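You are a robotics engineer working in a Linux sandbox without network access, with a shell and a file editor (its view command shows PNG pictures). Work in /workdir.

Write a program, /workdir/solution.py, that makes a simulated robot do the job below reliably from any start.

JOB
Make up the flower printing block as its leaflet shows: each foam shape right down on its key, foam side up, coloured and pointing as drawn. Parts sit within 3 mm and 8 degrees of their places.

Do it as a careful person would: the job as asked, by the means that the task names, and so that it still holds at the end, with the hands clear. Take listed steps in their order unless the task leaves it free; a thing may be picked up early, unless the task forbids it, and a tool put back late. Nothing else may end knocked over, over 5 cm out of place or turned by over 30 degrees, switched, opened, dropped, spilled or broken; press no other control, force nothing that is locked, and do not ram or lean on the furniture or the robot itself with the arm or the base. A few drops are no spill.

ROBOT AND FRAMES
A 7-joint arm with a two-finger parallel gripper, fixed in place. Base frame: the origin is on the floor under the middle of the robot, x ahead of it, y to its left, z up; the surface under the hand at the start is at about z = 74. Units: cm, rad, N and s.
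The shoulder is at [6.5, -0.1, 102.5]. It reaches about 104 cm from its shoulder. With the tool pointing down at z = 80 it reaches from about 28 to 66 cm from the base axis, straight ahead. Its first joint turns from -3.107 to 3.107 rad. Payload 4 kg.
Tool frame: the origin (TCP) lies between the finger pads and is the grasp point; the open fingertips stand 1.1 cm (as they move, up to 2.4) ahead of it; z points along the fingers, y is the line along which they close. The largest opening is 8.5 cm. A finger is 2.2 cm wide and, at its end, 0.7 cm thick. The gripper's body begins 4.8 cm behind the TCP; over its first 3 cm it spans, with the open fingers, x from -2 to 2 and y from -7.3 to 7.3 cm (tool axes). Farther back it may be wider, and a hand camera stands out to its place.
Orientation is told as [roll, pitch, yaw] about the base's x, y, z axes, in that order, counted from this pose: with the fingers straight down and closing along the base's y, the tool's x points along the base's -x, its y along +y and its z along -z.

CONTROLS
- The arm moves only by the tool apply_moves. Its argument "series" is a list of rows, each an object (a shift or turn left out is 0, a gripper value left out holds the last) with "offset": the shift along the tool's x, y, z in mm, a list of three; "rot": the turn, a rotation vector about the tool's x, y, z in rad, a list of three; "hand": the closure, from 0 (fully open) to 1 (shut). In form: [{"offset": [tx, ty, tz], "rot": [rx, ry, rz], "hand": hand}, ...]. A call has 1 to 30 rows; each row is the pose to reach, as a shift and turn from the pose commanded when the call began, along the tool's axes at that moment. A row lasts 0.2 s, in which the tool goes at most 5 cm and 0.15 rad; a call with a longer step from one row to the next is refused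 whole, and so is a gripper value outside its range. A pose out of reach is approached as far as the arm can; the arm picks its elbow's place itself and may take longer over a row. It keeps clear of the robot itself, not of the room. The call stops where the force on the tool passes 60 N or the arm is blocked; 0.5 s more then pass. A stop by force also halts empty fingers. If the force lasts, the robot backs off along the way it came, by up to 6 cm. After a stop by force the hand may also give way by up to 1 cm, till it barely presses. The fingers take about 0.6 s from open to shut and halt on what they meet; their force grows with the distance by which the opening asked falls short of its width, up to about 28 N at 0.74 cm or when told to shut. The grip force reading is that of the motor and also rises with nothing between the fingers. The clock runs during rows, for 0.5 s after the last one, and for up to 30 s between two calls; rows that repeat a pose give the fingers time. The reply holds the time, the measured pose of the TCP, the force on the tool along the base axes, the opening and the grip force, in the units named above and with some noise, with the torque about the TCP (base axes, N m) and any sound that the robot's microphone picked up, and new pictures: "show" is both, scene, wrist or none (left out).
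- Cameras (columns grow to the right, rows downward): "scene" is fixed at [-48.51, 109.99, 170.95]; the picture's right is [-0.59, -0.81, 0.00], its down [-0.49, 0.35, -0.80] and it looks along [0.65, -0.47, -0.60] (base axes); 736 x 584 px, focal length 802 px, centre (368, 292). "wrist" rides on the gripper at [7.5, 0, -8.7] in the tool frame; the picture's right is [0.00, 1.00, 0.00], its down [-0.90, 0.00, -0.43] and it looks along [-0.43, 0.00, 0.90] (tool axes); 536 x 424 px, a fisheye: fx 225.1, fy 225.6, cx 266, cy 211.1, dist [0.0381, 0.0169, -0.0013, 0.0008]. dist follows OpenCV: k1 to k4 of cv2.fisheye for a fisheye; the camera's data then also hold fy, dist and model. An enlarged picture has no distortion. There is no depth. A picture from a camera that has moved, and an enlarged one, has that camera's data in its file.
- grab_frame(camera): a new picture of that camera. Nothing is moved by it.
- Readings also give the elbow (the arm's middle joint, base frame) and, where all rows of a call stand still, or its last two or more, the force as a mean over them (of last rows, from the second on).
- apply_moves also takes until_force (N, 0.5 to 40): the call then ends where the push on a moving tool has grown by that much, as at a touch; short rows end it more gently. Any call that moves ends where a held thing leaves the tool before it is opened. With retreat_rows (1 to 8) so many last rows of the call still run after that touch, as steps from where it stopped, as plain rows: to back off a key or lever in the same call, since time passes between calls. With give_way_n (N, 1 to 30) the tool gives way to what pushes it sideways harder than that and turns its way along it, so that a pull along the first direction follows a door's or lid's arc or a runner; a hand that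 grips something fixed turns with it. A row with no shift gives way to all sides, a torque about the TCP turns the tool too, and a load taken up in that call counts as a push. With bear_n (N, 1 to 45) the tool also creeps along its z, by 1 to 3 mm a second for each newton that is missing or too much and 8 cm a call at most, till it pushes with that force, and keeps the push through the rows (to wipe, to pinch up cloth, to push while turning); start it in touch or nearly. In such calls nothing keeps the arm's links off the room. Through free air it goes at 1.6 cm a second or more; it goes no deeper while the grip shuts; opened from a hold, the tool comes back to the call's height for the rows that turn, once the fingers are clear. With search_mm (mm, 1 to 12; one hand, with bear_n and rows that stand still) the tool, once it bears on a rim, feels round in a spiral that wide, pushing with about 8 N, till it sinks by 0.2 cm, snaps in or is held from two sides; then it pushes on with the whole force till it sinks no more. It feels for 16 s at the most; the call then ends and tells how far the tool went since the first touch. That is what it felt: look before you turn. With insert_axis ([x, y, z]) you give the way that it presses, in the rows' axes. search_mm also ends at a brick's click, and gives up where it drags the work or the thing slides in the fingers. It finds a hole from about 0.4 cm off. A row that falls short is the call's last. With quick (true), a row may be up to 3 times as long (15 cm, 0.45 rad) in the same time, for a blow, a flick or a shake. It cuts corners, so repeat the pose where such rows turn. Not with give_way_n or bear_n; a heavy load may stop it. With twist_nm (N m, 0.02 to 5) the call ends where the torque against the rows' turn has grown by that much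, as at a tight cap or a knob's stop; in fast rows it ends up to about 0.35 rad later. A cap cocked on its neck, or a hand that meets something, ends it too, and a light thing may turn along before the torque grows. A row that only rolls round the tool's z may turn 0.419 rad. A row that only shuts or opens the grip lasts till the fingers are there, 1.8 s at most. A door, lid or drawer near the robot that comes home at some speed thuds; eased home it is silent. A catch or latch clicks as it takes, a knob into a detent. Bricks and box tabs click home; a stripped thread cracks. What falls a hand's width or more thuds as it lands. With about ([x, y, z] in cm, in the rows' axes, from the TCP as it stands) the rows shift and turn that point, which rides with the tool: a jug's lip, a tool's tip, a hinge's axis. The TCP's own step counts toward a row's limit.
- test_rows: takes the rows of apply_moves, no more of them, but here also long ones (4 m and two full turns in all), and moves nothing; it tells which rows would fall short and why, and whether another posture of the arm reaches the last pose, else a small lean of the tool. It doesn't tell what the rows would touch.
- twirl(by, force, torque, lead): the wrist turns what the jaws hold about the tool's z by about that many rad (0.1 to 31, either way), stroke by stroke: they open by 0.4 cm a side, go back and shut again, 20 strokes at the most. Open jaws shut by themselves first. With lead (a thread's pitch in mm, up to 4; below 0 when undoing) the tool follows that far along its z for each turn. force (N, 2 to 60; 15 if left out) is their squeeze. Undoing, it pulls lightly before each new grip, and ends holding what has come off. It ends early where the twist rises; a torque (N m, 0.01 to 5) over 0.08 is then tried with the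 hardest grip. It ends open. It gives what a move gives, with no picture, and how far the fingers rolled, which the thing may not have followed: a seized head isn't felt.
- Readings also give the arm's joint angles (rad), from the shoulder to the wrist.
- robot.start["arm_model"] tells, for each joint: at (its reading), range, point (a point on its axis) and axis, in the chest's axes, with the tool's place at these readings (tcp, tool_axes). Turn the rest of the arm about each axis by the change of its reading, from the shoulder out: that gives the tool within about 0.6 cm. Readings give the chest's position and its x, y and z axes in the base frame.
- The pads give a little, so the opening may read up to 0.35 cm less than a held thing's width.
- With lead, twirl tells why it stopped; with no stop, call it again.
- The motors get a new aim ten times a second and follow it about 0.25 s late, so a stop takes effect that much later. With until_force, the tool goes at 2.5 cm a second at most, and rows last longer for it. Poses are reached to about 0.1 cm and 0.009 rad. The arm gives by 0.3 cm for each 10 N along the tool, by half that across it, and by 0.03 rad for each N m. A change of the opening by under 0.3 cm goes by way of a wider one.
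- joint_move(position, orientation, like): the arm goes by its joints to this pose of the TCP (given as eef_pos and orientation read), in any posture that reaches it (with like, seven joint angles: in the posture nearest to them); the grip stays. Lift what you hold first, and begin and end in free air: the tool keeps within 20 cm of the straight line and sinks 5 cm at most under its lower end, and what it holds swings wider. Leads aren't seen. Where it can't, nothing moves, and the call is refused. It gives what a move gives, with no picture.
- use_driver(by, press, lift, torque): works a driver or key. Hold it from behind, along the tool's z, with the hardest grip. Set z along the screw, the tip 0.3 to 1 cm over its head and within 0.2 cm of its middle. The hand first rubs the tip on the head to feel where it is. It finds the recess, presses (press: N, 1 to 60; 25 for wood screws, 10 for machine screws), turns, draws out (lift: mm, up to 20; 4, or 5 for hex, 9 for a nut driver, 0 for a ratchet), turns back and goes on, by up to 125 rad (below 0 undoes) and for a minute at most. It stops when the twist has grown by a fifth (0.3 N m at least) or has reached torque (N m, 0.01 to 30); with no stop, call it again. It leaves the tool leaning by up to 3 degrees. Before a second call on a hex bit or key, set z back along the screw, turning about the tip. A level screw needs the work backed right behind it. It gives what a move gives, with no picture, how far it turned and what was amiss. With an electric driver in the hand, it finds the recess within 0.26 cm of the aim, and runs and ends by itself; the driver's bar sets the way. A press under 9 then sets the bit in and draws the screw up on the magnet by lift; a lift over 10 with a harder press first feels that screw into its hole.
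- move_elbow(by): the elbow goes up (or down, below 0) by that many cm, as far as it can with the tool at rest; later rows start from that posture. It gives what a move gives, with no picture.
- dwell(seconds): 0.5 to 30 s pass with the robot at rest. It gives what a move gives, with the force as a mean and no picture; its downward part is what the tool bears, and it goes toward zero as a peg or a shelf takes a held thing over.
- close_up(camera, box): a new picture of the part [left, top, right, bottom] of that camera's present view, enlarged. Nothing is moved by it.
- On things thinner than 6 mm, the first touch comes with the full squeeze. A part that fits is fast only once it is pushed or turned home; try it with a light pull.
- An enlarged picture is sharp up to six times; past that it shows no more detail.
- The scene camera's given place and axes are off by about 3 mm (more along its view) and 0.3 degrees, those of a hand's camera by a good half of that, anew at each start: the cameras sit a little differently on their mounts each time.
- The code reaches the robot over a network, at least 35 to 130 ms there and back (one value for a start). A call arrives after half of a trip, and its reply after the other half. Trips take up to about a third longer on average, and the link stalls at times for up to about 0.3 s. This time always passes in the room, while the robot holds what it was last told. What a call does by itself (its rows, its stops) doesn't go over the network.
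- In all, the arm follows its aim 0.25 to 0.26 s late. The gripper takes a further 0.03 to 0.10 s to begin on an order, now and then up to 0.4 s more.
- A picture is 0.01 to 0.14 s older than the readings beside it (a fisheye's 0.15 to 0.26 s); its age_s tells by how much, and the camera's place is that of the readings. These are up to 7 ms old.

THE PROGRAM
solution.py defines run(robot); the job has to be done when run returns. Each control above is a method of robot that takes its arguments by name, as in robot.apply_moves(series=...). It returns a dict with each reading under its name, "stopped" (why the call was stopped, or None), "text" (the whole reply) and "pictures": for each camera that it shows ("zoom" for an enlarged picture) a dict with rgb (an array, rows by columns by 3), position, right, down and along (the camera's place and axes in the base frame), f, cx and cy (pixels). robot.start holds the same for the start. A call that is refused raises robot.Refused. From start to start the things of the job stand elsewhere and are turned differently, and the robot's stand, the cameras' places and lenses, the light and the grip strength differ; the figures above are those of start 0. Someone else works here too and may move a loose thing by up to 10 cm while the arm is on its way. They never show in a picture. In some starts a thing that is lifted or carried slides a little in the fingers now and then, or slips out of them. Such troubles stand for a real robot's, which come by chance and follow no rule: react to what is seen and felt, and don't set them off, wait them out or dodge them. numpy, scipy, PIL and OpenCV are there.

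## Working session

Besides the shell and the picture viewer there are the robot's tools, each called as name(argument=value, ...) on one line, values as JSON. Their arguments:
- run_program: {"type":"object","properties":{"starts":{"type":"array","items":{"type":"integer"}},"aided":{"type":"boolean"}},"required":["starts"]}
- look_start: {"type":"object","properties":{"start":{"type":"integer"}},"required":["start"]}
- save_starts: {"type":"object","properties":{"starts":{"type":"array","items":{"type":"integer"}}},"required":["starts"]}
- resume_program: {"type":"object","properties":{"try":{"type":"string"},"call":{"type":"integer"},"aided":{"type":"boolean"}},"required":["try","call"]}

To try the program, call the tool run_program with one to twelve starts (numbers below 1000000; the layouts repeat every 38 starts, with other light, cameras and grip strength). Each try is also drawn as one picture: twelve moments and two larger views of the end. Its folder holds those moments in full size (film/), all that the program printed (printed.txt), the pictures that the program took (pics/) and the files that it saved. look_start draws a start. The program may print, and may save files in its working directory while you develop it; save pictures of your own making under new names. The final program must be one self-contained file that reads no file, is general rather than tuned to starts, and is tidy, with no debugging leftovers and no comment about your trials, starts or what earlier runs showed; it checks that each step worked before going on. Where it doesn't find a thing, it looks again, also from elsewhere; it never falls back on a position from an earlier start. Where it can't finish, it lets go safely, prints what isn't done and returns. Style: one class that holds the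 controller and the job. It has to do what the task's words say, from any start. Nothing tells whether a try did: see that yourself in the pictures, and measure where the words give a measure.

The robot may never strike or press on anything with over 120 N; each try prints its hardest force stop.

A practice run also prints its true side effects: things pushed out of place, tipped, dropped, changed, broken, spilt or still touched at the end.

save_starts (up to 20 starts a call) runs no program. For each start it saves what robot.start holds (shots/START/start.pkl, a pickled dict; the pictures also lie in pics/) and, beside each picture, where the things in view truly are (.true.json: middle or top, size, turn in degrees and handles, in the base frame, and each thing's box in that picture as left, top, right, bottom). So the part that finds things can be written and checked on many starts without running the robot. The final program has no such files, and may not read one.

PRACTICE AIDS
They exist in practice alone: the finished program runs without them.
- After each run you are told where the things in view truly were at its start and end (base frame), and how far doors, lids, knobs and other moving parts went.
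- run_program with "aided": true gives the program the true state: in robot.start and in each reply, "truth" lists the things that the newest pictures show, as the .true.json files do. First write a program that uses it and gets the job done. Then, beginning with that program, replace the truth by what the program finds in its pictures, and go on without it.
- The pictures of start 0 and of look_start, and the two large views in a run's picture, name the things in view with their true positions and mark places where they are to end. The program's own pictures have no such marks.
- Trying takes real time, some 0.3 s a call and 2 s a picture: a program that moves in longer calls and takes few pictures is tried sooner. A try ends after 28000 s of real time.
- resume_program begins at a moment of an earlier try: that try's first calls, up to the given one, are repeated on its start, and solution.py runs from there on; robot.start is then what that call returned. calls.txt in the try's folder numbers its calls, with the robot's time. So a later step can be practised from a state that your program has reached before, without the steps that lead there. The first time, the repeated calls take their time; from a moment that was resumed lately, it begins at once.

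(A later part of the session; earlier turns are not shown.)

```bash
cd /workdir && sed -n 1,420p core.py
```

```text
"""Makes up the flower printing block as its leaflet shows. Units: cm, rad, N."""
from contextlib import suppress
from types import SimpleNamespace

import cv2
import numpy as np
from numpy.linalg import inv, norm
from scipy.ndimage import map_coordinates
from scipy.optimize import least_squares
from scipy.spatial.transform import Rotation

UP = np.array([0.0, 0.0, 1.0])
TOOL_DOWN = np.diag([-1.0, 1.0, -1.0])

# The robot.
FULL_OPENING = 8.55
TIP_AHEAD = ([0.0, 1.0, 1.7, 2.6, 3.4, 4.3, 5.1, 6.8, 8.6],      # opening
             [2.40, 2.42, 2.42, 2.39, 2.32, 2.22, 2.09, 1.67, 1.09])  # fingertips ahead of the TCP
SQUEEZE = 0.6
RELEASE = 0.35
SPIN_LIMIT = 3.05
ATTEMPTS = 10

# Views of the block by which the hand camera is checked: the share of the wrist's travel, the slant,
# the place looked at along the block, the radius shown, and the camera's height and offset.
CALIBRATION_VIEWS = [
    (1.0, 0.2, 0, 16.5, 27, (0, 0, 0)), (1.0, 0.1, 0, 16.5, 24, (0, -9, 0)),
    (0.7, 0.3, -6, 14.0, 15, (0, 0, 0)), (0.5, 0.1, 0, 16.5, 24, (6, 5, 0)),
    (0.1, 0.3, 6, 14.0, 15, (0, 0, 0)), (0.0, 0.15, 0, 16.5, 33, (0, 0, 0)),
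    (0.0, 0.1, 0, 16.5, 24, (-6, -7, 0)), (-0.5, 0.3, -6, 14.0, 15, (0, 0, 0)),
    (-0.5, 0.1, 0, 16.5, 24, (0, 9, 0)), (-0.8, 0.1, 0, 16.5, 24, (5, -6, 0)),
    (-1.0, 0.3, 6, 14.0, 15, (0, 0, 0)),
]

# The kit, in the block's frame: x to the right and y up the picture, z = 0 on the block's face.
BLOCK_HALF = np.array([9.0, 13.0])
BLOCK_RIM_Z = -0.15
BOARD_HALF = np.array([30.0, 16.0])
BOARD_Z = -1.6
BOARD_TINT = np.array([1.0, 1.0, 1.05])
TABLE_Z = -2.5
STOP_Z = -0.9
KEY_HALF = np.array([0.7, 0.3])
KEY_HEIGHT = 0.6
SEATED_GAP = 0.25
TABLE_HEIGHT = 74.0
MAP_HALF = np.array([70.0, 60.0])
MAP_CELL = 0.1
CARRY_Z = 5.5
SAFE_Y = -8.0

# A shape's frame: the origin in its middle, x along its length, z out of the foam.
HALF_THICK = 0.65
FOAM_FROM = 0.25

# The leaflet, step by step: the shape, its key's place, and the shape's heading in degrees.
LEAFLET = [
    [("centre", 0.0, 4.8, 0),
     ("purple petal", 2.7, 9.477, 60), ("purple petal", -5.4, 4.8, 180),
     ("purple petal", 2.7, 0.123, 300), ("pink petal", 5.4, 4.8, 0),
     ("pink petal", -2.7, 9.477, 120), ("pink petal", -2.7, 0.123, 240)],
    [("pot", 0.0, -10.3, 0), ("leaf", 4.6, -5.2, 30), ("leaf", -4.6, -5.2, 150),
     ("stem", 0.0, -4.8, 90)],
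    [("raindrop", -7.0, 9.9, 270), ("raindrop", 7.0, 9.9, 270)],
]


def turn(vector):
    return Rotation.from_rotvec(vector).as_matrix()


def turn_of(rotation):
    return Rotation.from_matrix(rotation).as_rotvec()


def turn_onto(a, b):
    """The shortest rotation that takes direction a to direction b."""
    axis = np.cross(a, b)
    return turn(axis / max(norm(axis), 1e-12) * np.arctan2(norm(axis), np.dot(a, b)))


def pose(rotation, position):
    matrix = np.eye(4)
    matrix[:3, :3], matrix[:3, 3] = rotation, position
    return matrix


def level_pose(position, yaw=0.0):
    return pose(turn(yaw * UP), position)


def shifted(matrix, shift):
    return pose(matrix[:3, :3], matrix[:3, 3] + shift)


def transform(matrix, points):
    return np.asarray(points, float) @ matrix[:3, :3].T + matrix[:3, 3]


def unit(vector):
    return np.asarray(vector, float) / max(norm(vector), 1e-12)


def wrap(angle):
    return (angle + np.pi) % (2 * np.pi) - np.pi


def yaw_of(matrix):
    return np.arctan2(matrix[1, 0] - matrix[0, 1], matrix[0, 0] + matrix[1, 1])


def tilt_of(matrix):
    return np.arccos(np.clip(matrix[2, 2], -1, 1))


def at_height(outline, z):
    return np.c_[outline, np.full(len(outline), z)]


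def rectangle(half):
    return np.array([[1, 1], [-1, 1], [-1, -1], [1, -1]]) * np.asarray(half, float)


def arc(degrees, radius):
    angles = np.radians(degrees)
    return radius * np.c_[np.cos(angles), np.sin(angles)]


def disc(radius):
    return np.vstack([arc(np.arange(0, 360, 10), each) for each in np.arange(radius, 0, -0.5)])


def teardrop(length, radius):
    round_end = arc(np.arange(-110, 111, 20), radius) + [length / 2 - radius, 0]
    return np.vstack([round_end, [[-length / 2, 0.19], [-length / 2, -0.19]]])


def lens(length, width):
    x, y = arc(np.arange(0, 360, 22.5), 1.0).T
    return np.c_[x * length / 2, np.sign(y) * np.abs(y) ** 1.35 * width / 2]


def foam_shape(outline, pocket_x, symmetry, hues, saturation):
    """A shape of the kit. Its outline runs anticlockwise; `symmetry` turns of it look alike.

    `hues` are the foam's lowest, usual and highest hue, `saturation` its lowest."""
    sides = np.roll(outline, -1, axis=0) - outline
    lengths = norm(sides, axis=1)
    return SimpleNamespace(
        outline=outline, lengths=lengths, normals=sides[:, ::-1] * [1, -1] / lengths[:, None],
        corners=np.vstack([at_height(outline, -HALF_THICK), at_height(outline, HALF_THICK)]),
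        area=cv2.contourArea(outline.astype(np.float32)), pocket=np.array([pocket_x, 0, 0]),
        squat=np.ptp(outline[:, 1]) < 3 * HALF_THICK, symmetry=symmetry, hues=hues, saturation=saturation)


POT_OUTLINE = np.array([[2.7, 1.7], [-2.7, 1.7], [-1.9, -1.7], [1.9, -1.7]])
SHAPES = {
    "centre": foam_shape(arc(np.arange(0, 360, 18), 1.7), 0.0, 20, (38, 47, 62), 0.62),
    "purple petal": foam_shape(teardrop(4.4, 1.3), 0.6, 1, (242, 266, 302), 0.33),
    "pink petal": foam_shape(teardrop(4.4, 1.3), 0.6, 1, (314, 336, 358), 0.4),
    "pot": foam_shape(POT_OUTLINE, 0.0, 1, (8, 18, 25), 0.64),
    "leaf": foam_shape(lens(4.8, 2.3), 0.0, 2, (72, 108, 150), 0.36),
    "stem": foam_shape(rectangle([2.8, 0.7]), 0.0, 2, (80, 130, 178), 0.28),
    "raindrop": foam_shape(teardrop(3.6, 1.1), 0.5, 1, (195, 215, 232), 0.45),
}
ALIKE_IN_COLOUR = {"leaf": "stem", "stem": "leaf"}


class FlowerBlockJob:
    """Arm control, picture reading and the job. A step that fails raises RuntimeError."""

    def __init__(self, robot):
        self.robot = robot
        self.troubles = (RuntimeError, ValueError, cv2.error, robot.Refused)
        self.read(robot.start)
        self.aim = self.tool
        model = robot.start["arm_model"]
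        joints = np.array(model["point"])
        self.shoulder = np.array(robot.start["chest position"]) + [*joints[0, :2], joints[1, 2]]
        self.upper_arm = norm(joints[3] - joints[1])
        self.forearm = norm(joints[5] - joints[3])
        self.hand_length = norm(model["tcp"] - joints[5])
        self.cameras = robot.start["pictures"]
        self.mounts = [inv(self.tool) @ self.camera_pose(self.cameras["wrist"])]
        self.mount_error = np.eye(4)
        self.colour_gains = np.ones(3, np.float32)
        self.block = None
        self.face_height = TABLE_HEIGHT - TABLE_Z
        self.held = None
        self.attempt = 0
        self.sightings = []
        self.steps = [[SimpleNamespace(kind=kind, key=level_pose([x, y, 0], np.radians(heading)), done=False)
                       for kind, x, y, heading in step] for step in LEAFLET]
        self.places = sum(self.steps, [])

    # ------------------------------------------------------------------ the arm

    def read(self, reply):
        rotation = Rotation.from_euler("xyz", reply["orientation"]).as_matrix() @ TOOL_DOWN
        self.tool = pose(rotation, reply["eef_pos"])
        self.joints = np.array(reply["joint angles"])
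        self.opening = reply["grip_width"]
        self.force = np.array(reply["force"])
        return reply["stopped"]

    def to_polar(self, tool):
        """A pose as radius, azimuth, height, spin (about the last joint's angle) and lean."""
        x, y, z = tool[:3, 3] - self.shoulder
        azimuth = np.arctan2(y, x)
        lean = turn_onto(UP, -tool[:3, 2])
        spin = wrap(yaw_of(lean.T @ tool[:3, :3] @ TOOL_DOWN) - azimuth + np.pi)
        return np.r_[np.hypot(x, y), azimuth, z, spin, turn_of(lean)]

    def from_polar(self, polar):
        radius, azimuth, z, spin = polar[:4]
        position = self.shoulder + [radius * np.cos(azimuth), radius * np.sin(azimuth), z]
        return pose(turn(polar[4:]) @ turn((spin + azimuth - np.pi) * UP) @ TOOL_DOWN, position)

    def spin(self):
        return self.joints[6] + wrap(self.to_polar(self.tool)[3] - self.joints[6])

    def in_reach(self, tool, spare=0.25, least_bend=0.45, most_twist=1.15):
        """Whether the arm can take this pose, with this much of the last joint's travel to spare, the
        wrist bent at least so far, and its bend turned at most so far from the usual direction."""
        to_wrist = tool[:3, 3] - self.hand_length * tool[:3, 2] - self.shoulder
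        span = norm(to_wrist)
        if not 25.5 < span < self.upper_arm + self.forearm - 1.6:
            return False
        along = to_wrist / span
        ahead = (span ** 2 + self.upper_arm ** 2 - self.forearm ** 2) / (2 * span)
        elbow = ahead * along + np.sqrt(self.upper_arm ** 2 - ahead ** 2) * unit(UP - along[2] * along)
        x, y, z = unit(to_wrist - elbow) @ tool[:3, :3]
        spin = self.to_polar(tool)[3]
        bend, twist = np.arccos(np.clip(z, -1, 1)), wrap(np.arctan2(y, x) - spin)
        return (least_bend < bend < 1.95 and abs(twist) < most_twist
                and max(abs(spin), abs(spin + twist)) < SPIN_LIMIT - spare)

    def route(self, goals, step=4.5):
        """Poses, one a row, through the goals; the wrist never turns past its joint's end."""
        here = self.to_polar(self.aim)
        here[3] = self.spin() + wrap(here[3] - self.spin())
        poses = []
        for goal in goals:
            there = self.to_polar(goal)
            if abs(wrap(there[3] - here[3])) < 0.1:
                there[3] = here[3] + wrap(there[3] - here[3])
            way = there - here
            length = norm([way[0], way[1] * max(here[0], there[0]), way[2]])
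            angle = abs(way[1] + way[3]) + norm(way[4:])
            count = int(max(length / step, angle / 0.13)) + 1
            poses += [self.from_polar(here + way * (i + 1) / count) for i in range(count)]
            here = there
        return poses

    def rows(self, poses, opening=None):
        hand = {} if opening is None else {"hand": float(np.clip(1 - opening / FULL_OPENING, 0, 1))}
        steps = [inv(self.aim) @ each for each in poses]
        return [{"offset": (10 * step[:3, 3]).tolist(), "rot": turn_of(step[:3, :3]).tolist(), **hand}
                for step in steps]

    def can_go(self, *goals):
        poses = self.route(goals)
        poses = poses[::-(len(poses) // 30 + 1)][::-1]
        try:
            return "fall short" not in self.robot.test_rows(series=self.rows(poses))["text"]
        except self.robot.Refused:
            return False

    def command(self, poses, opening=None, **options):
        """One call of rows. Keeps track of the commanded pose, from which the next rows count."""
        stopped = self.read(self.robot.apply_moves(series=self.rows(poses, opening), **options))
        lag = inv(poses[-1]) @ self.tool
        share = 1.0 if stopped or "bear_n" in options or norm(lag[:3, 3]) > 0.6 else 0.25
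        self.aim = poses[-1] @ pose(turn(share * turn_of(lag[:3, :3])), share * lag[:3, 3])
        if stopped and "left the tool" in stopped:
            raise RuntimeError("the shape slipped out of the fingers")
        return stopped

    def move(self, *goals, opening=None, step=4.5, roughly=False):
        """Go through the goals in free air and come to rest on the last; `roughly`, as near as may be."""
        poses = self.route(goals, step)
        poses.append(poses[-1])
        for first in range(0, len(poses), 30):
            part = poses[first:first + 30]
            stopped = self.command(part, opening)
            if stopped:
                raise RuntimeError(stopped)
            if norm(self.tool[:3, 3] - part[-1][:3, 3]) > 1.0:
                if roughly:
                    return
                raise RuntimeError("the arm fell short of its goal")

    def feel(self, *goals, force, step):
        """Go slowly through the goals unless the hand meets something; tell whether it did."""
        poses = self.route(goals, step)
        return any(self.command(poses[first:first + 30], until_force=force)
                   for first in range(0, len(poses), 30))

    def set_opening(self, opening):
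        self.command([self.aim], opening)

    def raised(self, tool):
        """This pose, lifted so that the hand and its load pass over everything on the block."""
        rise = self.block[2, 3] + CARRY_Z + 2.0 * tilt_of(-tool) - tool[2, 3]
        if self.held:
            lowest = transform(tool @ self.held.pose, SHAPES[self.held.kind].corners)[:, 2].min()
            rise = max(rise, self.block[2, 3] + 2 * HALF_THICK + 1.2 - lowest)
        return shifted(tool, max(0.0, rise) * UP)

    def rise_to(self, height):
        self.move(shifted(self.aim, max(0.0, height - self.aim[2, 3]) * UP), roughly=True)

    def way_to(self, goal):
        return [self.raised(self.aim), self.raised(goal), goal]

    def travel(self, goal, opening=None, roughly=False):
        if self.joints[5] < 0 or abs(self.joints[2]) > 1.5:
            self.unwind()
        self.move(*self.way_to(goal), opening=opening, roughly=roughly)

    def tool_at(self, joints):
        model = self.robot.start["arm_model"]
        tool = pose(np.transpose(model["tool_axes"]), model["tcp"])
        for axis, point, angle in list(zip(model["axis"], model["point"], joints - model["at"]))[::-1]:
            rotation = turn(angle * unit(axis))
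            tool = pose(rotation, point - rotation @ point) @ tool
        return shifted(tool, self.robot.start["chest position"])

    def unwind(self):
        """Bring the arm back to its usual posture, in short joint moves that keep the hand high."""
        self.rise_to(self.face_height + 16)
        usual = np.array([self.to_polar(self.tool)[1], 0.3, 0, 1.45, 0, 1.38, 0])
        shares = np.linspace(0, 1, 9)[1:, None]
        for lift in (0.0, 0.3, 0.6):
            path = self.joints + shares * (usual - self.joints) - lift * np.sin(np.pi * shares) * np.eye(7)[1]
            tools = [self.tool_at(joints) for joints in path]
            hand = self.hand_points(self.opening)
            if min(transform(tool, hand)[:, 2].min() for tool in tools) > self.face_height + CARRY_Z:
                break
        else:
            raise RuntimeError("the arm has no free way back to its usual posture")
        for joints, tool in zip(path, tools):
            angles = Rotation.from_matrix(tool[:3, :3] @ TOOL_DOWN).as_euler("xyz")
            self.read(self.robot.joint_move(position=tool[:3, 3].tolist(), orientation=angles.tolist(),
                                            like=joints.tolist()))
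            self.aim = self.tool

    @staticmethod
    def tip(opening):
        return np.interp(opening, *TIP_AHEAD)

    def hand_points(self, opening):
        """Points on the outside of the fingers, the gripper and its camera, in the tool frame."""
        tip, inner = self.tip(opening), opening / 2
        side = [(x, inner + y, tip - back) for x in np.linspace(-1.1, 1.1, 7)
                for y in (0.0, 0.38, 0.76) for back in (0.0, 0.6)]
        side += [(x, inner + y, tip - back) for x in (-0.7, 0.0, 0.7)
                 for y, back in ((1.1, 0.8), (1.45, 1.3), (1.6, 2.5))]
        side += [(x, inner + y, tip - back) for x in (-1.4, 1.4) for y, back in ((1.9, 3.8), (0, 3.8))]
        side += [(x, y, z) for x in (-2.0, 2.0) for y, z in ((inner + 3.0, -4.8), (6.8, -7.8))]
        side += [(x, 2.5, z) for x in (5.5, 10.0) for z in (-6.5, -11.0)]
        side += [(x, y, z) for x, y in ((-4.7, 0), (-3.4, 3.4), (0, 4.7), (9.0, 4.7)) for z in (-14, -30)]
        side = np.array(side)
        return np.vstack([side, side * [1, -1, 1]])

    # ------------------------------------------------------------------ pictures

    @staticmethod
    def camera_pose(picture):
        axes = np.array([picture["right"], picture["down"], picture["along"]]).T
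        return pose(Rotation.from_matrix(axes).as_matrix(), picture["position"])

    def mount(self):
        """The hand camera's given pose in the tool frame."""
        mounts = np.array(self.mounts)
        return pose(Rotation.from_matrix(mounts[:, :3, :3]).mean().as_matrix(), mounts[:, :3, 3].mean(0))

    def as_view(self, picture, camera):
        view = SimpleNamespace(
            rgb=picture["rgb"].astype(np.float32) * (self.colour_gains if camera == "wrist" else 1),
            f=picture["f"], centre=np.array([picture["cx"], picture["cy"]]), given=self.camera_pose(picture))
        view.hsv = cv2.cvtColor(cv2.GaussianBlur(view.rgb / 255, (0, 0), 1.0), cv2.COLOR_RGB2HSV)
        view.hidden = (view.hsv[..., 2] < 0.018).astype(np.uint8)
        view.pose = view.given
        if camera == "wrist":
            self.mounts.append(inv(self.tool) @ view.given)
            view.pose = view.given @ self.mount_error
            view.tool = view.given @ inv(self.mount())
            self.hide_fingers(view)
        return view

    def hide_fingers(self, view):
        """Mark where the fingers show: they cover things, and their pads mirror the foam's colour."""
        tip, inner = self.tip(self.opening), self.opening / 2 - 0.1
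        for side in (1, -1):
            box = [(x, side * y, z) for x in (-1.25, 1.25) for y in (inner, inner + 1.8)
                   for z in (tip + 0.1, tip - 7.0)]
            cv2.fillConvexPoly(view.hidden, self.hull(view, transform(view.tool, box)), 1)

    def zoom(self, point, radius, camera="wrist"):
        """An enlarged picture of a ball of this radius round the point."""
        lens_data = self.cameras[camera]
        place = self.tool @ self.mount() if camera == "wrist" else self.camera_pose(lens_data)
        ray = transform(inv(place), point)
        angle = np.arctan2(norm(ray[:2]), ray[2])
        if "dist" in lens_data:
            spread = angle * np.polyval([*lens_data["dist"][::-1], 1.0], angle ** 2)
        else:
            spread = np.tan(angle)
        middle = lens_data["f"] * spread * unit(ray[:2]) + [lens_data["cx"], lens_data["cy"]]
        half = lens_data["f"] * np.arctan(radius / norm(ray)) * 1.05
        size = lens_data["rgb"].shape[1::-1]
        low, high = np.clip(middle - half, 0, size), np.clip(middle + half, 0, size)
        if min(high - low) < 16:
            raise RuntimeError("the place is out of the camera's view")
        reply = self.robot.close_up(camera=camera, box=np.r_[low, high].astype(int).tolist())
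        return self.as_view(reply["pictures"]["zoom"], camera)

    @staticmethod
    def project(view, points):
```

```bash
cd /workdir && sed -n 420,860p core.py
```

```text
    def project(view, points):
        seen = (np.asarray(points) - view.pose[:3, 3]) @ view.pose[:3, :3]
        return seen[..., :2] / np.maximum(seen[..., 2:], 0.5) * view.f + view.centre

    def hull(self, view, points):
        """The outline in the picture of a convex body with these corners."""
        return cv2.convexHull(np.clip(self.project(view, points), -5000, 5000).astype(np.int32))

    @staticmethod
    def rays(view, pixels):
        return at_height((np.atleast_2d(pixels) - view.centre) / view.f, 1.0) @ view.pose[:3, :3].T

    def on_plane(self, view, pixels, z):
        rays = self.rays(view, pixels)
        return view.pose[:3, 3] + rays * (z - view.pose[2, 3]) / np.minimum(rays[:, 2:], -1e-3)

    def look(self, point, radius, height, aside=(0, 0, 0), spin=None, slant=0.1, opening=None):
        """Bring the hand camera over the point, or as near as the arm gets, and take a picture.

        `slant` is how far towards the fingers the camera sees the point."""
        mount = self.mount()
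        now = self.spin() if spin is None else spin
        radial = unit((point - self.shoulder) * [1, 1, 0])
        options = []
        for out in (0, -4, 4, -8, 8, -13, 13, -19, -26):
            eye = point + aside + height * UP + (out * radial)
            for each in np.clip(now + np.array([0, -0.5, 0.5, -1, 1, -1.6, 1.6, -2.4, 2.4]), -2.6, 2.6):
                upright = turn((each + np.arctan2(radial[1], radial[0]) - np.pi) * UP) @ TOOL_DOWN
                place = eye + np.tan(slant) * height * upright[:, 0]
                sight = upright @ [-np.sin(slant), 0, np.cos(slant)]
                rotation = turn_onto(sight, unit(point - place)) @ upright
                tool = pose(rotation, place - rotation @ mount[:3, 3])
                if self.in_reach(tool) and tool[2, 3] > self.block[2, 3] + CARRY_Z - 1:
                    options.append((0.2 * abs(out) + 0.6 * abs(each - now), len(options), tool))
        if not options:
            raise RuntimeError("the camera can't be brought to that place")
        self.travel(self.raised(min(options)[2]), opening, roughly=True)
        return self.zoom(point, radius)

    # ------------------------------------------------------------------ the block

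    def match_block(self, view):
        """The block's rough pose within the arm's reach, and its score: a wooden rectangle across a
        grey board. Where grey ends and wood begins depends on the camera, so several limits are tried."""
        cell, face = 0.5, self.face_height
        line = np.arange(-110, 110, cell)
        grid = np.stack(np.meshgrid(line, line), -1)
        within_reach = abs(norm(grid - self.shoulder[:2], axis=2) - 50) < 22
        red, _, blue = cv2.split(cv2.GaussianBlur(view.rgb, (0, 0), 1.0))
        warmth = (red - blue) / (red + blue + 4)
        maps = [self.project(view, np.dstack([grid, np.full(grid.shape[:2], z)])).clip(-9, 9999)
                for z in (face, face + BOARD_Z)]
        u, v = np.meshgrid(*[np.arange(-38, 38.1, cell)] * 2)
        best = (-np.inf, None)
        for limit in (0.03, 0.14, 0.25):
            wood = np.clip((warmth - limit) / 0.08, -1, 1) * (1 - view.hidden)
            upper, lower = (cv2.remap(wood, each.astype(np.float32), None, cv2.INTER_LINEAR) for each in maps)
            for yaw in np.radians(np.arange(0, 180, 2.5)):
                x, y = abs(u * np.cos(yaw) + v * np.sin(yaw)), abs(v * np.cos(yaw) - u * np.sin(yaw))
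                block = (x < BLOCK_HALF[0]) & (y < BLOCK_HALF[1])
                board = (x < BOARD_HALF[0]) & (y < BOARD_HALF[1])
                grey = board & ((x > BLOCK_HALF[0] + 1) | (y > BLOCK_HALF[1] + 1))
                table = ~board & (x < BOARD_HALF[0]) & (y < BOARD_HALF[1] + 4)
                score = within_reach * (
                    cv2.filter2D(upper, -1, 0.4 * block / block.sum())
                    + cv2.filter2D(lower, -1, 0.15 * table / table.sum() - 0.45 * grey / grey.sum()))
                if score.max() > best[0]:
                    best = (score.max(), level_pose([*grid.reshape(-1, 2)[score.argmax()], face], yaw))
        return best

    def balance_colours(self, views):
        """Take the hand camera's colour cast out, by the grey of the board."""
        spots = [(side * x, y, BOARD_Z) for side in (1, -1) for x in range(13, 27) for y in range(-13, 14)]
        greys = []
        for view in views:
            pixels = self.project(view, transform(self.block, spots)).T[::-1]
            shown = map_coordinates(view.hidden, pixels, order=0, cval=1) == 0
            greys.extend(cv2.blur(view.rgb + 0.1, (5, 5))[tuple(pixels[:, shown].astype(int))])
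        if len(greys) > 50:
            self.colour_gains *= BOARD_TINT * np.median([grey[1] / grey for grey in greys], axis=0)

    def rim_points(self, view, search):
        """Pixels on the block's rim, within `search` cm of where it is expected, side by side."""
        red = cv2.GaussianBlur(view.rgb[..., 0], (0, 0), 0.8)
        eye = transform(inv(self.block), view.pose[:3, 3])
        found = []
        for axis, sign in ((0, 1), (0, -1), (1, 1), (1, -1)):
            if sign * eye[axis] > BLOCK_HALF[axis]:
                continue
            rim = np.full((40, 3), BLOCK_RIM_Z)
            rim[:, axis] = sign * BLOCK_HALF[axis]
            rim[:, 1 - axis] = np.linspace(-0.95, 0.95, 40) * BLOCK_HALF[1 - axis]
            outward = np.arange(-search, search, 0.02)
            across = rim[:, None] + outward[:, None] * sign * np.eye(3)[axis]
            pixels = self.project(view, transform(self.block, across))
            profile = map_coordinates(red, pixels.T[::-1], order=3, cval=np.nan).T
            covered = map_coordinates(view.hidden, pixels.T[::-1], order=0).any(0)
            fall = profile[:, :-4] - profile[:, 4:]
            good = ~covered & (np.nan_to_num(fall.max(1) / (profile.max(1) + 1)) > 0.08)
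            if good.sum() >= 8:
                found.append((axis, sign, pixels[good, fall[good].argmax(1) + 2]))
        return found

    def fit_block(self, views, with_camera):
        """Fit the block's pose, and if asked the hand camera's mounting, to the block's rim.

        Returns the block's pose and whether the rim was seen to agree with it."""
        before = self.block

        def apply(values):
            self.block = before @ level_pose(values[:3], values[3])
            if with_camera:
                self.mount_error = pose(turn(values[7:]), values[4:7])
                for view in views:
                    view.pose = view.given @ self.mount_error

        def misfit(values):
            apply(values)
            z = self.block[2, 3] + BLOCK_RIM_Z
            return np.concatenate([
                sign * transform(inv(self.block), self.on_plane(view, pixels, z))[:, axis] - BLOCK_HALF[axis]
                for view, axis, sign, pixels in rims] + [values * weights])

        weights = np.array([0, 0, 0.02, 0, 0.1, 0.1, 0.1, 5, 5, 5] if with_camera else [0, 0, 0.3, 0])
        values, agrees = np.zeros(len(weights)), False
        for search in (1.2, 0.5, 0.25):
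            rims = [(view, *side) for view in views for side in self.rim_points(view, search)]
            if len({side[1:3] for side in rims}) < 3:
                agrees = False
                break
            result = least_squares(misfit, values, loss="cauchy", f_scale=search / 6)
            values, agrees = result.x, np.mean(abs(result.fun) < 0.1) > 0.8
            apply(values)
        fitted, self.block = self.block, before
        return shifted(fitted, (not with_camera) * (self.face_height - fitted[2, 3]) * UP), agrees

    def layout_score(self, view, block):
        """How many keys, or the shapes on them, show where this pose of the block has them."""
        count = 0
        for place in self.places:
            key = block @ place.key
            if place.done:
                pixel = self.project(view, transform(key, [0, 0, 2 * HALF_THICK]))
                count += map_coordinates(self.foam_mask(view, place.kind), pixel[::-1, None], order=0)[0]
            else:
                spots = transform(key, np.vstack([[0, 0, 0.4], at_height(rectangle([1.3, 1.1]), 0)]))
                light = map_coordinates(view.hsv[..., 2], self.project(view, spots).T[::-1], order=1)
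                count += light[0] < 0.8 * np.median(light[1:])
        return count

    def look_at_block(self):
        return self.look(self.block[:3, 3], 16.5, 31.0)

    def block_guesses(self):
        """Where the block may be: as the fixed camera has it, then as the hand's sees it from on high."""
        scene = self.as_view(self.robot.grab_frame(camera="scene")["pictures"]["scene"], "scene")
        guesses = [self.match_block(scene)]
        if guesses[0][0] > 0.65:
            yield guesses[0][1]
        x, y, _ = self.on_plane(scene, scene.centre, TABLE_HEIGHT)[0] - self.shoulder
        for azimuth in np.arctan2(y, x) + np.array([-0.35, 0.0, 0.35]):
            self.rise_to(self.shoulder[2])
            self.move(self.from_polar(np.r_[40, azimuth, 8, np.clip(self.spin(), -2.6, 2.6), 0, 0, 0]))
            guesses.append(self.match_block(self.zoom(np.r_[self.tool[:2, 3], TABLE_HEIGHT], 45)))
        yield max(guesses, key=lambda each: each[0])[1]

    def find_block(self):
        """Find the block from afar, then from above, and tell its top from its bottom."""
        known = self.block
        for guess in self.block_guesses():
            self.block = guess
            self.block = self.match_block(self.look(guess[:3, 3], 30, 36))[1]
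            if norm((self.block - guess)[:3, 3]) > 12:
                self.block = guess
            view = self.look_at_block()
            self.block, agrees = self.fit_block([view], with_camera=False)
            headings = [self.block, self.block @ level_pose([0, 0, 0], np.pi)]
            scores = [self.layout_score(view, each) for each in headings]
            if agrees and max(scores) >= 9:
                self.block = headings[int(np.argmax(scores))]
                return
        self.block = self.block if known is None else known
        raise RuntimeError("the printing block was not found")

    def calibrate(self):
        """Learn how the hand camera truly sits, from views of the block with the hand turned and leaning."""
        first = np.copysign(2.3, self.spin())
        views = [self.look(transform(self.block, [0, y, 0]), radius, height, spin=share * first,
                           slant=slant, aside=self.block[:3, :3] @ aside)
                 for share, slant, y, radius, height, aside in CALIBRATION_VIEWS]
        block, agrees = self.fit_block(views, with_camera=True)
        if not agrees:
            self.mount_error = np.eye(4)
            raise RuntimeError("the hand camera could not be checked against the block")
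        self.block, self.face_height = block, block[2, 3]
        self.balance_colours(views)

    def recheck_block(self):
        """Look at the block again, and follow it if it has shifted."""
        view = self.look_at_block()
        block, agrees = self.fit_block([view], with_camera=False)
        if not agrees or self.layout_score(view, block) < 7:
            self.find_block()
            return
        change = inv(self.block) @ block
        share = 1.0 if norm(change[:2, 3]) > 0.08 or abs(yaw_of(change)) > 0.006 else 0.4
        self.block = self.block @ level_pose(share * change[:3, 3] * [1, 1, 0], share * yaw_of(change))

    def seat_of(self, place):
        """The pose of a shape that sits right down on this key."""
        return self.block @ place.key @ level_pose(HALF_THICK * UP - SHAPES[place.kind].pocket)

    # ------------------------------------------------------------------ heights

    @staticmethod
    def cells(local_points):
        limit = 2 * MAP_HALF / MAP_CELL - 1
        return np.clip((local_points[..., :2] + MAP_HALF) / MAP_CELL, 0, limit).astype(np.int32)

    def height_map(self):
        """Heights over the block's face of the table, the board, the block and what is on its keys."""
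        heights = np.full((2 * MAP_HALF[::-1] / MAP_CELL).astype(int), TABLE_Z, np.float32)
        solids = [(rectangle(BOARD_HALF), BOARD_Z), (rectangle([10.3, 7.3]), STOP_Z),
                  (rectangle([5.3, 14.3]), STOP_Z), (rectangle(BLOCK_HALF), 0.0)]
        for place in self.places:
            shape = SHAPES[place.kind]
            outline = shape.outline - shape.pocket[:2] if place.done else rectangle(KEY_HALF)
            solids.append((transform(place.key, at_height(outline, 0)),
                           2 * HALF_THICK if place.done else KEY_HEIGHT))
        for outline, z in solids:
            cv2.fillConvexPoly(heights, self.cells(outline), z)
        return heights

    def over_ground(self, heights, points):
        local = transform(inv(self.block), points)
        cells = self.cells(local)
        return local[..., 2] - heights[cells[..., 1], cells[..., 0]]

    def obstacle_map(self, piece):
        """The height map, a little widened, with the other coloured things seen beside this piece."""
        heights = self.height_map()
        view = piece.view
        coloured = np.any([self.foam_mask(view, kind) for kind in SHAPES], axis=0).astype(np.uint8)
        own = self.hull(view, transform(piece.pose, SHAPES[piece.kind].corners))
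        cv2.fillConvexPoly(coloured, own, 0)
        cv2.polylines(coloured, [own], True, 0, 13)
        coloured = cv2.morphologyEx(coloured, cv2.MORPH_OPEN, np.ones((7, 7), np.uint8))
        top = max(piece.pose[2, 3] + HALF_THICK, self.block[2, 3] + BOARD_Z + 2 * HALF_THICK)
        others = self.on_plane(view, np.argwhere(coloured)[:, ::-1], top)
        cells = self.cells(transform(inv(self.block), others))
        np.maximum.at(heights, (cells[:, 1], cells[:, 0]), top - self.block[2, 3])
        return cv2.dilate(heights, cv2.getStructuringElement(cv2.MORPH_ELLIPSE, (5, 5)))

    # ------------------------------------------------------------------ seeing the shapes

    @staticmethod
    def foam_mask(view, kind):
        shape = SHAPES[kind]
        hue, saturation, _ = cv2.split(view.hsv)
        coloured = (shape.hues[0] < hue) & (hue < shape.hues[2]) & (saturation > shape.saturation)
        return (coloured & (view.hidden == 0)).astype(np.uint8)

    @staticmethod
    def border(patch, hidden):
        """Points on a patch's border in mixed order, and whether none of it is hidden or cut off."""
        unseen = cv2.copyMakeBorder(hidden[1:-1, 1:-1], 1, 1, 1, 1, cv2.BORDER_CONSTANT, value=1)
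        unseen = cv2.dilate(unseen, np.ones((7, 7), np.uint8))
        points = np.vstack([np.argwhere(np.diff(patch, axis=1)) + [0, 0.5],
                            np.argwhere(np.diff(patch, axis=0)) + [0.5, 0]])
        clear = unseen[tuple(points.astype(int).T)] == 0
        return np.random.default_rng(0).permutation(points[clear, ::-1]), clear.all()

    def blobs(self, view, kind, z, hue_slack=25):
        """Patches of this shape's colour and of a possible size, taken to lie at height z."""
        shape, mask = SHAPES[kind], self.foam_mask(view, kind)
        found = []
        for contour in cv2.findContours(mask, cv2.RETR_EXTERNAL, cv2.CHAIN_APPROX_NONE)[0]:
            if len(contour) < 16:
                continue
            outline = self.on_plane(view, contour[:, 0], z)[:, :2].astype(np.float32)
            area, length = cv2.contourArea(outline), max(cv2.minAreaRect(outline)[1])
            if not (0.25 < area < 2.0 * shape.area and 1.0 < length < 8.5):
                continue
            patch = cv2.drawContours(np.zeros_like(mask), [contour], 0, 1, cv2.FILLED)
            border, whole = self.border(patch, view.hidden)
            off_hue = abs(np.median(view.hsv[..., 0][patch > 0]) - shape.hues[1])
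            if len(border) > 15 and off_hue < hue_slack:
                pixel = np.argwhere(patch).mean(0)[::-1]
                found.append(SimpleNamespace(
                    view=view, mask=patch, contour=border, whole=whole, pixel=pixel, outline=outline,
                    position=self.on_plane(view, pixel, z)[0], area=area, off_hue=off_hue))
        return found

    @staticmethod
    def foam_edges(shape, eye):
        """The edges that bound the visible foam, for an eye given in the shape's frame."""
        facing = ((eye[:2] - shape.outline) * shape.normals).sum(1) > 0
        top, foot = at_height(shape.outline, HALF_THICK), at_height(shape.outline, FOAM_FROM)
        rim, upright = facing != (eye[2] > HALF_THICK), facing != np.roll(facing, 1)
        return (np.vstack([top[rim], foot[facing], foot[upright]]),
                np.vstack([np.roll(top, -1, 0)[rim], np.roll(foot, -1, 0)[facing], top[upright]]))

    def contour_misfit(self, shape, guess, view, pixels):
        """Each contour pixel's distance in cm from the foam's outline, and its slope against the pose."""
        starts, ends = (transform(guess, each) for each in
                        self.foam_edges(shape, transform(inv(guess), view.pose[:3, 3])))
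        if not len(starts):
            return np.ones(len(pixels)), np.zeros((len(pixels), 6))
        first = self.project(view, starts)
        along = self.project(view, ends) - first
        apart = pixels[:, None] - first
        share = np.clip((apart * along).sum(-1) / ((along ** 2).sum(-1) + 1e-9), 0, 1)
        apart = apart - share[..., None] * along
        each, nearest = np.arange(len(pixels)), (apart ** 2).sum(-1).argmin(1)
        apart = apart[each, nearest] + 1e-9
        points = starts[nearest] + share[each, nearest, None] * (ends - starts)[nearest]
        seen = (points - view.pose[:3, 3]) @ view.pose[:3, :3]
        distance = norm(apart, axis=1)
        way = apart / distance[:, None]
        slope = np.c_[way, -(way * seen[:, :2]).sum(1) / seen[:, 2]] @ view.pose[:3, :3].T
        return distance * seen[:, 2] / view.f, np.c_[slope, np.cross(points - guess[:3, 3], slope)]

    def fit_shape(self, kind, start, blobs, slack, samples=300, scales=(0.3, 0.15, 0.06, 0.03)):
        """Fit a shape's pose to its patches. `slack` is how far it is expected to be from `start`:
        along and about the base's x, y and z."""
        guess, stiffness = start.copy(), 1 / np.square(slack)
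        contours = [blob.contour[:samples] for blob in blobs]
        for scale in np.repeat(scales, 4):
            drift = np.r_[guess[:3, 3] - start[:3, 3], turn_of(guess[:3, :3] @ start[:3, :3].T)]
            matrix, vector = np.diag(stiffness), -stiffness * drift
            for blob, pixels in zip(blobs, contours):
                distance, slope = self.contour_misfit(SHAPES[kind], guess, blob.view, pixels)
                weight = 12 / len(pixels) / (scale ** 2 + distance ** 2) / (1 + (distance / scale / 4) ** 2)
                matrix += slope.T * weight @ slope
                vector += slope.T * weight @ distance
            step = np.linalg.solve(matrix, vector)
            step /= max(1.0, norm(step[3:]) / 0.35)
            guess = pose(turn(step[3:]) @ guess[:3, :3], guess[:3, 3] + step[:3])
        return guess

    def overlap(self, kind, guess, blobs):
        """How well the foam of a shape in this pose covers its patches: 1 is perfectly."""
        shape, both, either = SHAPES[kind], 0.0, 0.0
        top, foot = at_height(shape.outline, HALF_THICK), at_height(shape.outline, FOAM_FROM)
        sides = np.stack([top, foot, np.roll(foot, -1, 0), np.roll(top, -1, 0)], 1)
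        for blob in blobs:
            view = blob.view
            eye = transform(inv(guess), view.pose[:3, 3])
            faces = list(sides[((eye[:2] - shape.outline) * shape.normals).sum(1) > 0])
            drawn = np.zeros_like(blob.mask)
            for face in faces + [top] * int(eye[2] > HALF_THICK):
                corners = np.clip(self.project(view, transform(guess, face)), -5000, 5000)
                cv2.fillConvexPoly(drawn, np.round(16 * corners).astype(np.int32), 1, shift=4)
            drawn[view.hidden > 0] = 0
            pixel_area = (norm(eye) / view.f) ** 2
            both += np.count_nonzero(drawn & blob.mask) * pixel_area
            either += np.count_nonzero(drawn | blob.mask) * pixel_area
        return both / max(either, 1e-9)

    def solve_pose(self, kind, blobs, any_side):
        """The best pose for these patches: foam up, or with `any_side` lying in any way."""
        shape = SHAPES[kind]
        middle = blobs[0].position
        if len(blobs) > 1:
            rays = [unit(self.rays(blob.view, blob.pixel)[0]) for blob in blobs]
            across = [np.eye(3) - np.outer(ray, ray) for ray in rays]
            middle = np.linalg.solve(
                sum(across) + 0.002 * np.eye(3),
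                sum(a @ blob.view.pose[:3, 3] for a, blob in zip(across, blobs)) + 0.002 * middle)
        lies = [np.eye(3)]
        if any_side:
            normals = shape.normals[np.argsort(-shape.lengths, kind="stable")[:4]]
            lies += [turn_onto(np.r_[normal, 0], -UP) for normal in normals] + [turn([np.pi, 0, 0])]
        foam_middle = np.r_[shape.outline.mean(0) / 2, 0.5]
        slack = [3, 3, 0.7, 0.7, 0.7, 2]

        def ranked(starts):
            fits = [self.fit_shape(kind, each, blobs, slack, 60, (0.3, 0.1)) for each in starts]
            return sorted(fits, key=lambda each: -self.overlap(kind, each, blobs))

        rotations = [turn(yaw * UP) @ lie for lie in lies for yaw in np.radians(np.arange(0, 360, 30))]
        best = ranked([pose(each, middle - each @ foam_middle) for each in rotations])[:3]
        leans = at_height(arc(np.arange(0, 360, 60), 0.45), 0)
        best = ranked(best + [pose(turn(lean) @ best[0][:3, :3], best[0][:3, 3]) for lean in leans])[:3]
        best = [self.fit_shape(kind, each, blobs, slack, scales=(0.1, 0.04)) for each in best]
        return max(best, key=lambda each: self.overlap(kind, each, blobs))

    def settle(self, piece):
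        """If the piece lies flat on the table or the board, refit it at exactly that height."""
        levels = self.block[2, 3] + HALF_THICK + np.array([TABLE_Z, BOARD_Z, 0.0])
        level = levels[np.argmin(abs(levels - piece.pose[2, 3]))]
        start = level_pose([*piece.pose[:2, 3], level], yaw_of(piece.pose))
        starts = [start @ level_pose([0, 0, 0], np.radians(a)) for a in (-6, 0, 6)]
        fits = [self.fit_shape(piece.kind, each, piece.blobs, [2, 2, 1e-3, 1e-4, 1e-4, 1],
                               scales=(0.1, 0.03, 0.015)) for each in starts]
        misfits = [self.mean_misfit(piece.kind, each, piece.blobs) for each in fits]
        fits_as_well = min(misfits) < self.mean_misfit(piece.kind, piece.pose, piece.blobs) + 0.015
        at_level = len(piece.blobs) > 2 and abs(piece.pose[2, 3] - level) < 0.25
        piece.flat = tilt_of(piece.pose) < (0.2 if fits_as_well else 0.05 if at_level else 0.0)
        if piece.flat:
            piece.pose = fits[int(np.argmin(misfits))]
        piece.match = self.overlap(piece.kind, piece.pose, piece.blobs)

    def mean_misfit(self, kind, guess, blobs):
        misfits = [self.contour_misfit(SHAPES[kind], guess, blob.view, blob.contour)[0] for blob in blobs]
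        return np.mean([np.minimum(each, 0.2).mean() for each in misfits])

    def is_placed(self, kind, position):
        return any(norm((self.seat_of(place)[:3, 3] - position)[:2]) < 1.6
                   for place in self.places if place.done and place.kind == kind)

    def loose_blob(self, view, kind, position, within):
        """The patch nearest to this position that is not a shape already on its key."""
        near = [(norm(blob.position - position) + 2 * max(0, 1 - 3 * blob.area / SHAPES[kind].area), i, blob)
                for i, blob in enumerate(self.blobs(view, kind, position[2]))
                if norm(blob.position - position) < within and not self.is_placed(kind, blob.position)]
        return min(near)[2] if near else None

    def inspect(self, kind, position):
        """Look closely at a sighting. Returns the piece with its pose, or None if it isn't there."""
        for _ in range(2):
            view = self.look(position, 6.5, 20.0, opening=6.0)
            blob = self.loose_blob(view, kind, position, 8.0)
            if blob is None:
                break
            off_middle, position = norm(blob.position - position), blob.position
            if blob.whole and off_middle < 3.0:
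                break
        piece = SimpleNamespace(kind=kind, view=view, blobs=[], flat=False)
        # Of a piece that lies foam down, only a band shows, and only from the sides.
        asides = at_height(arc([0, 90, 180, 270], 12.0), 0)
        if blob and blob.area > 0.8:
            piece.blobs = [blob]
            piece.pose = self.solve_pose(kind, piece.blobs, any_side=False)
            self.settle(piece)
            asides = np.outer([8.0, -8.0], [*np.linalg.eigh(np.cov(blob.outline.T))[1][:, 0], 0])
        if not (piece.flat and piece.match > 0.93):
            for count, aside in enumerate(asides):
                blob = self.loose_blob(self.look(position, 5.5, 19.0, aside=aside), kind, position, 3.5)
                piece.blobs += [blob] if blob else []
                if count and not piece.blobs:
```

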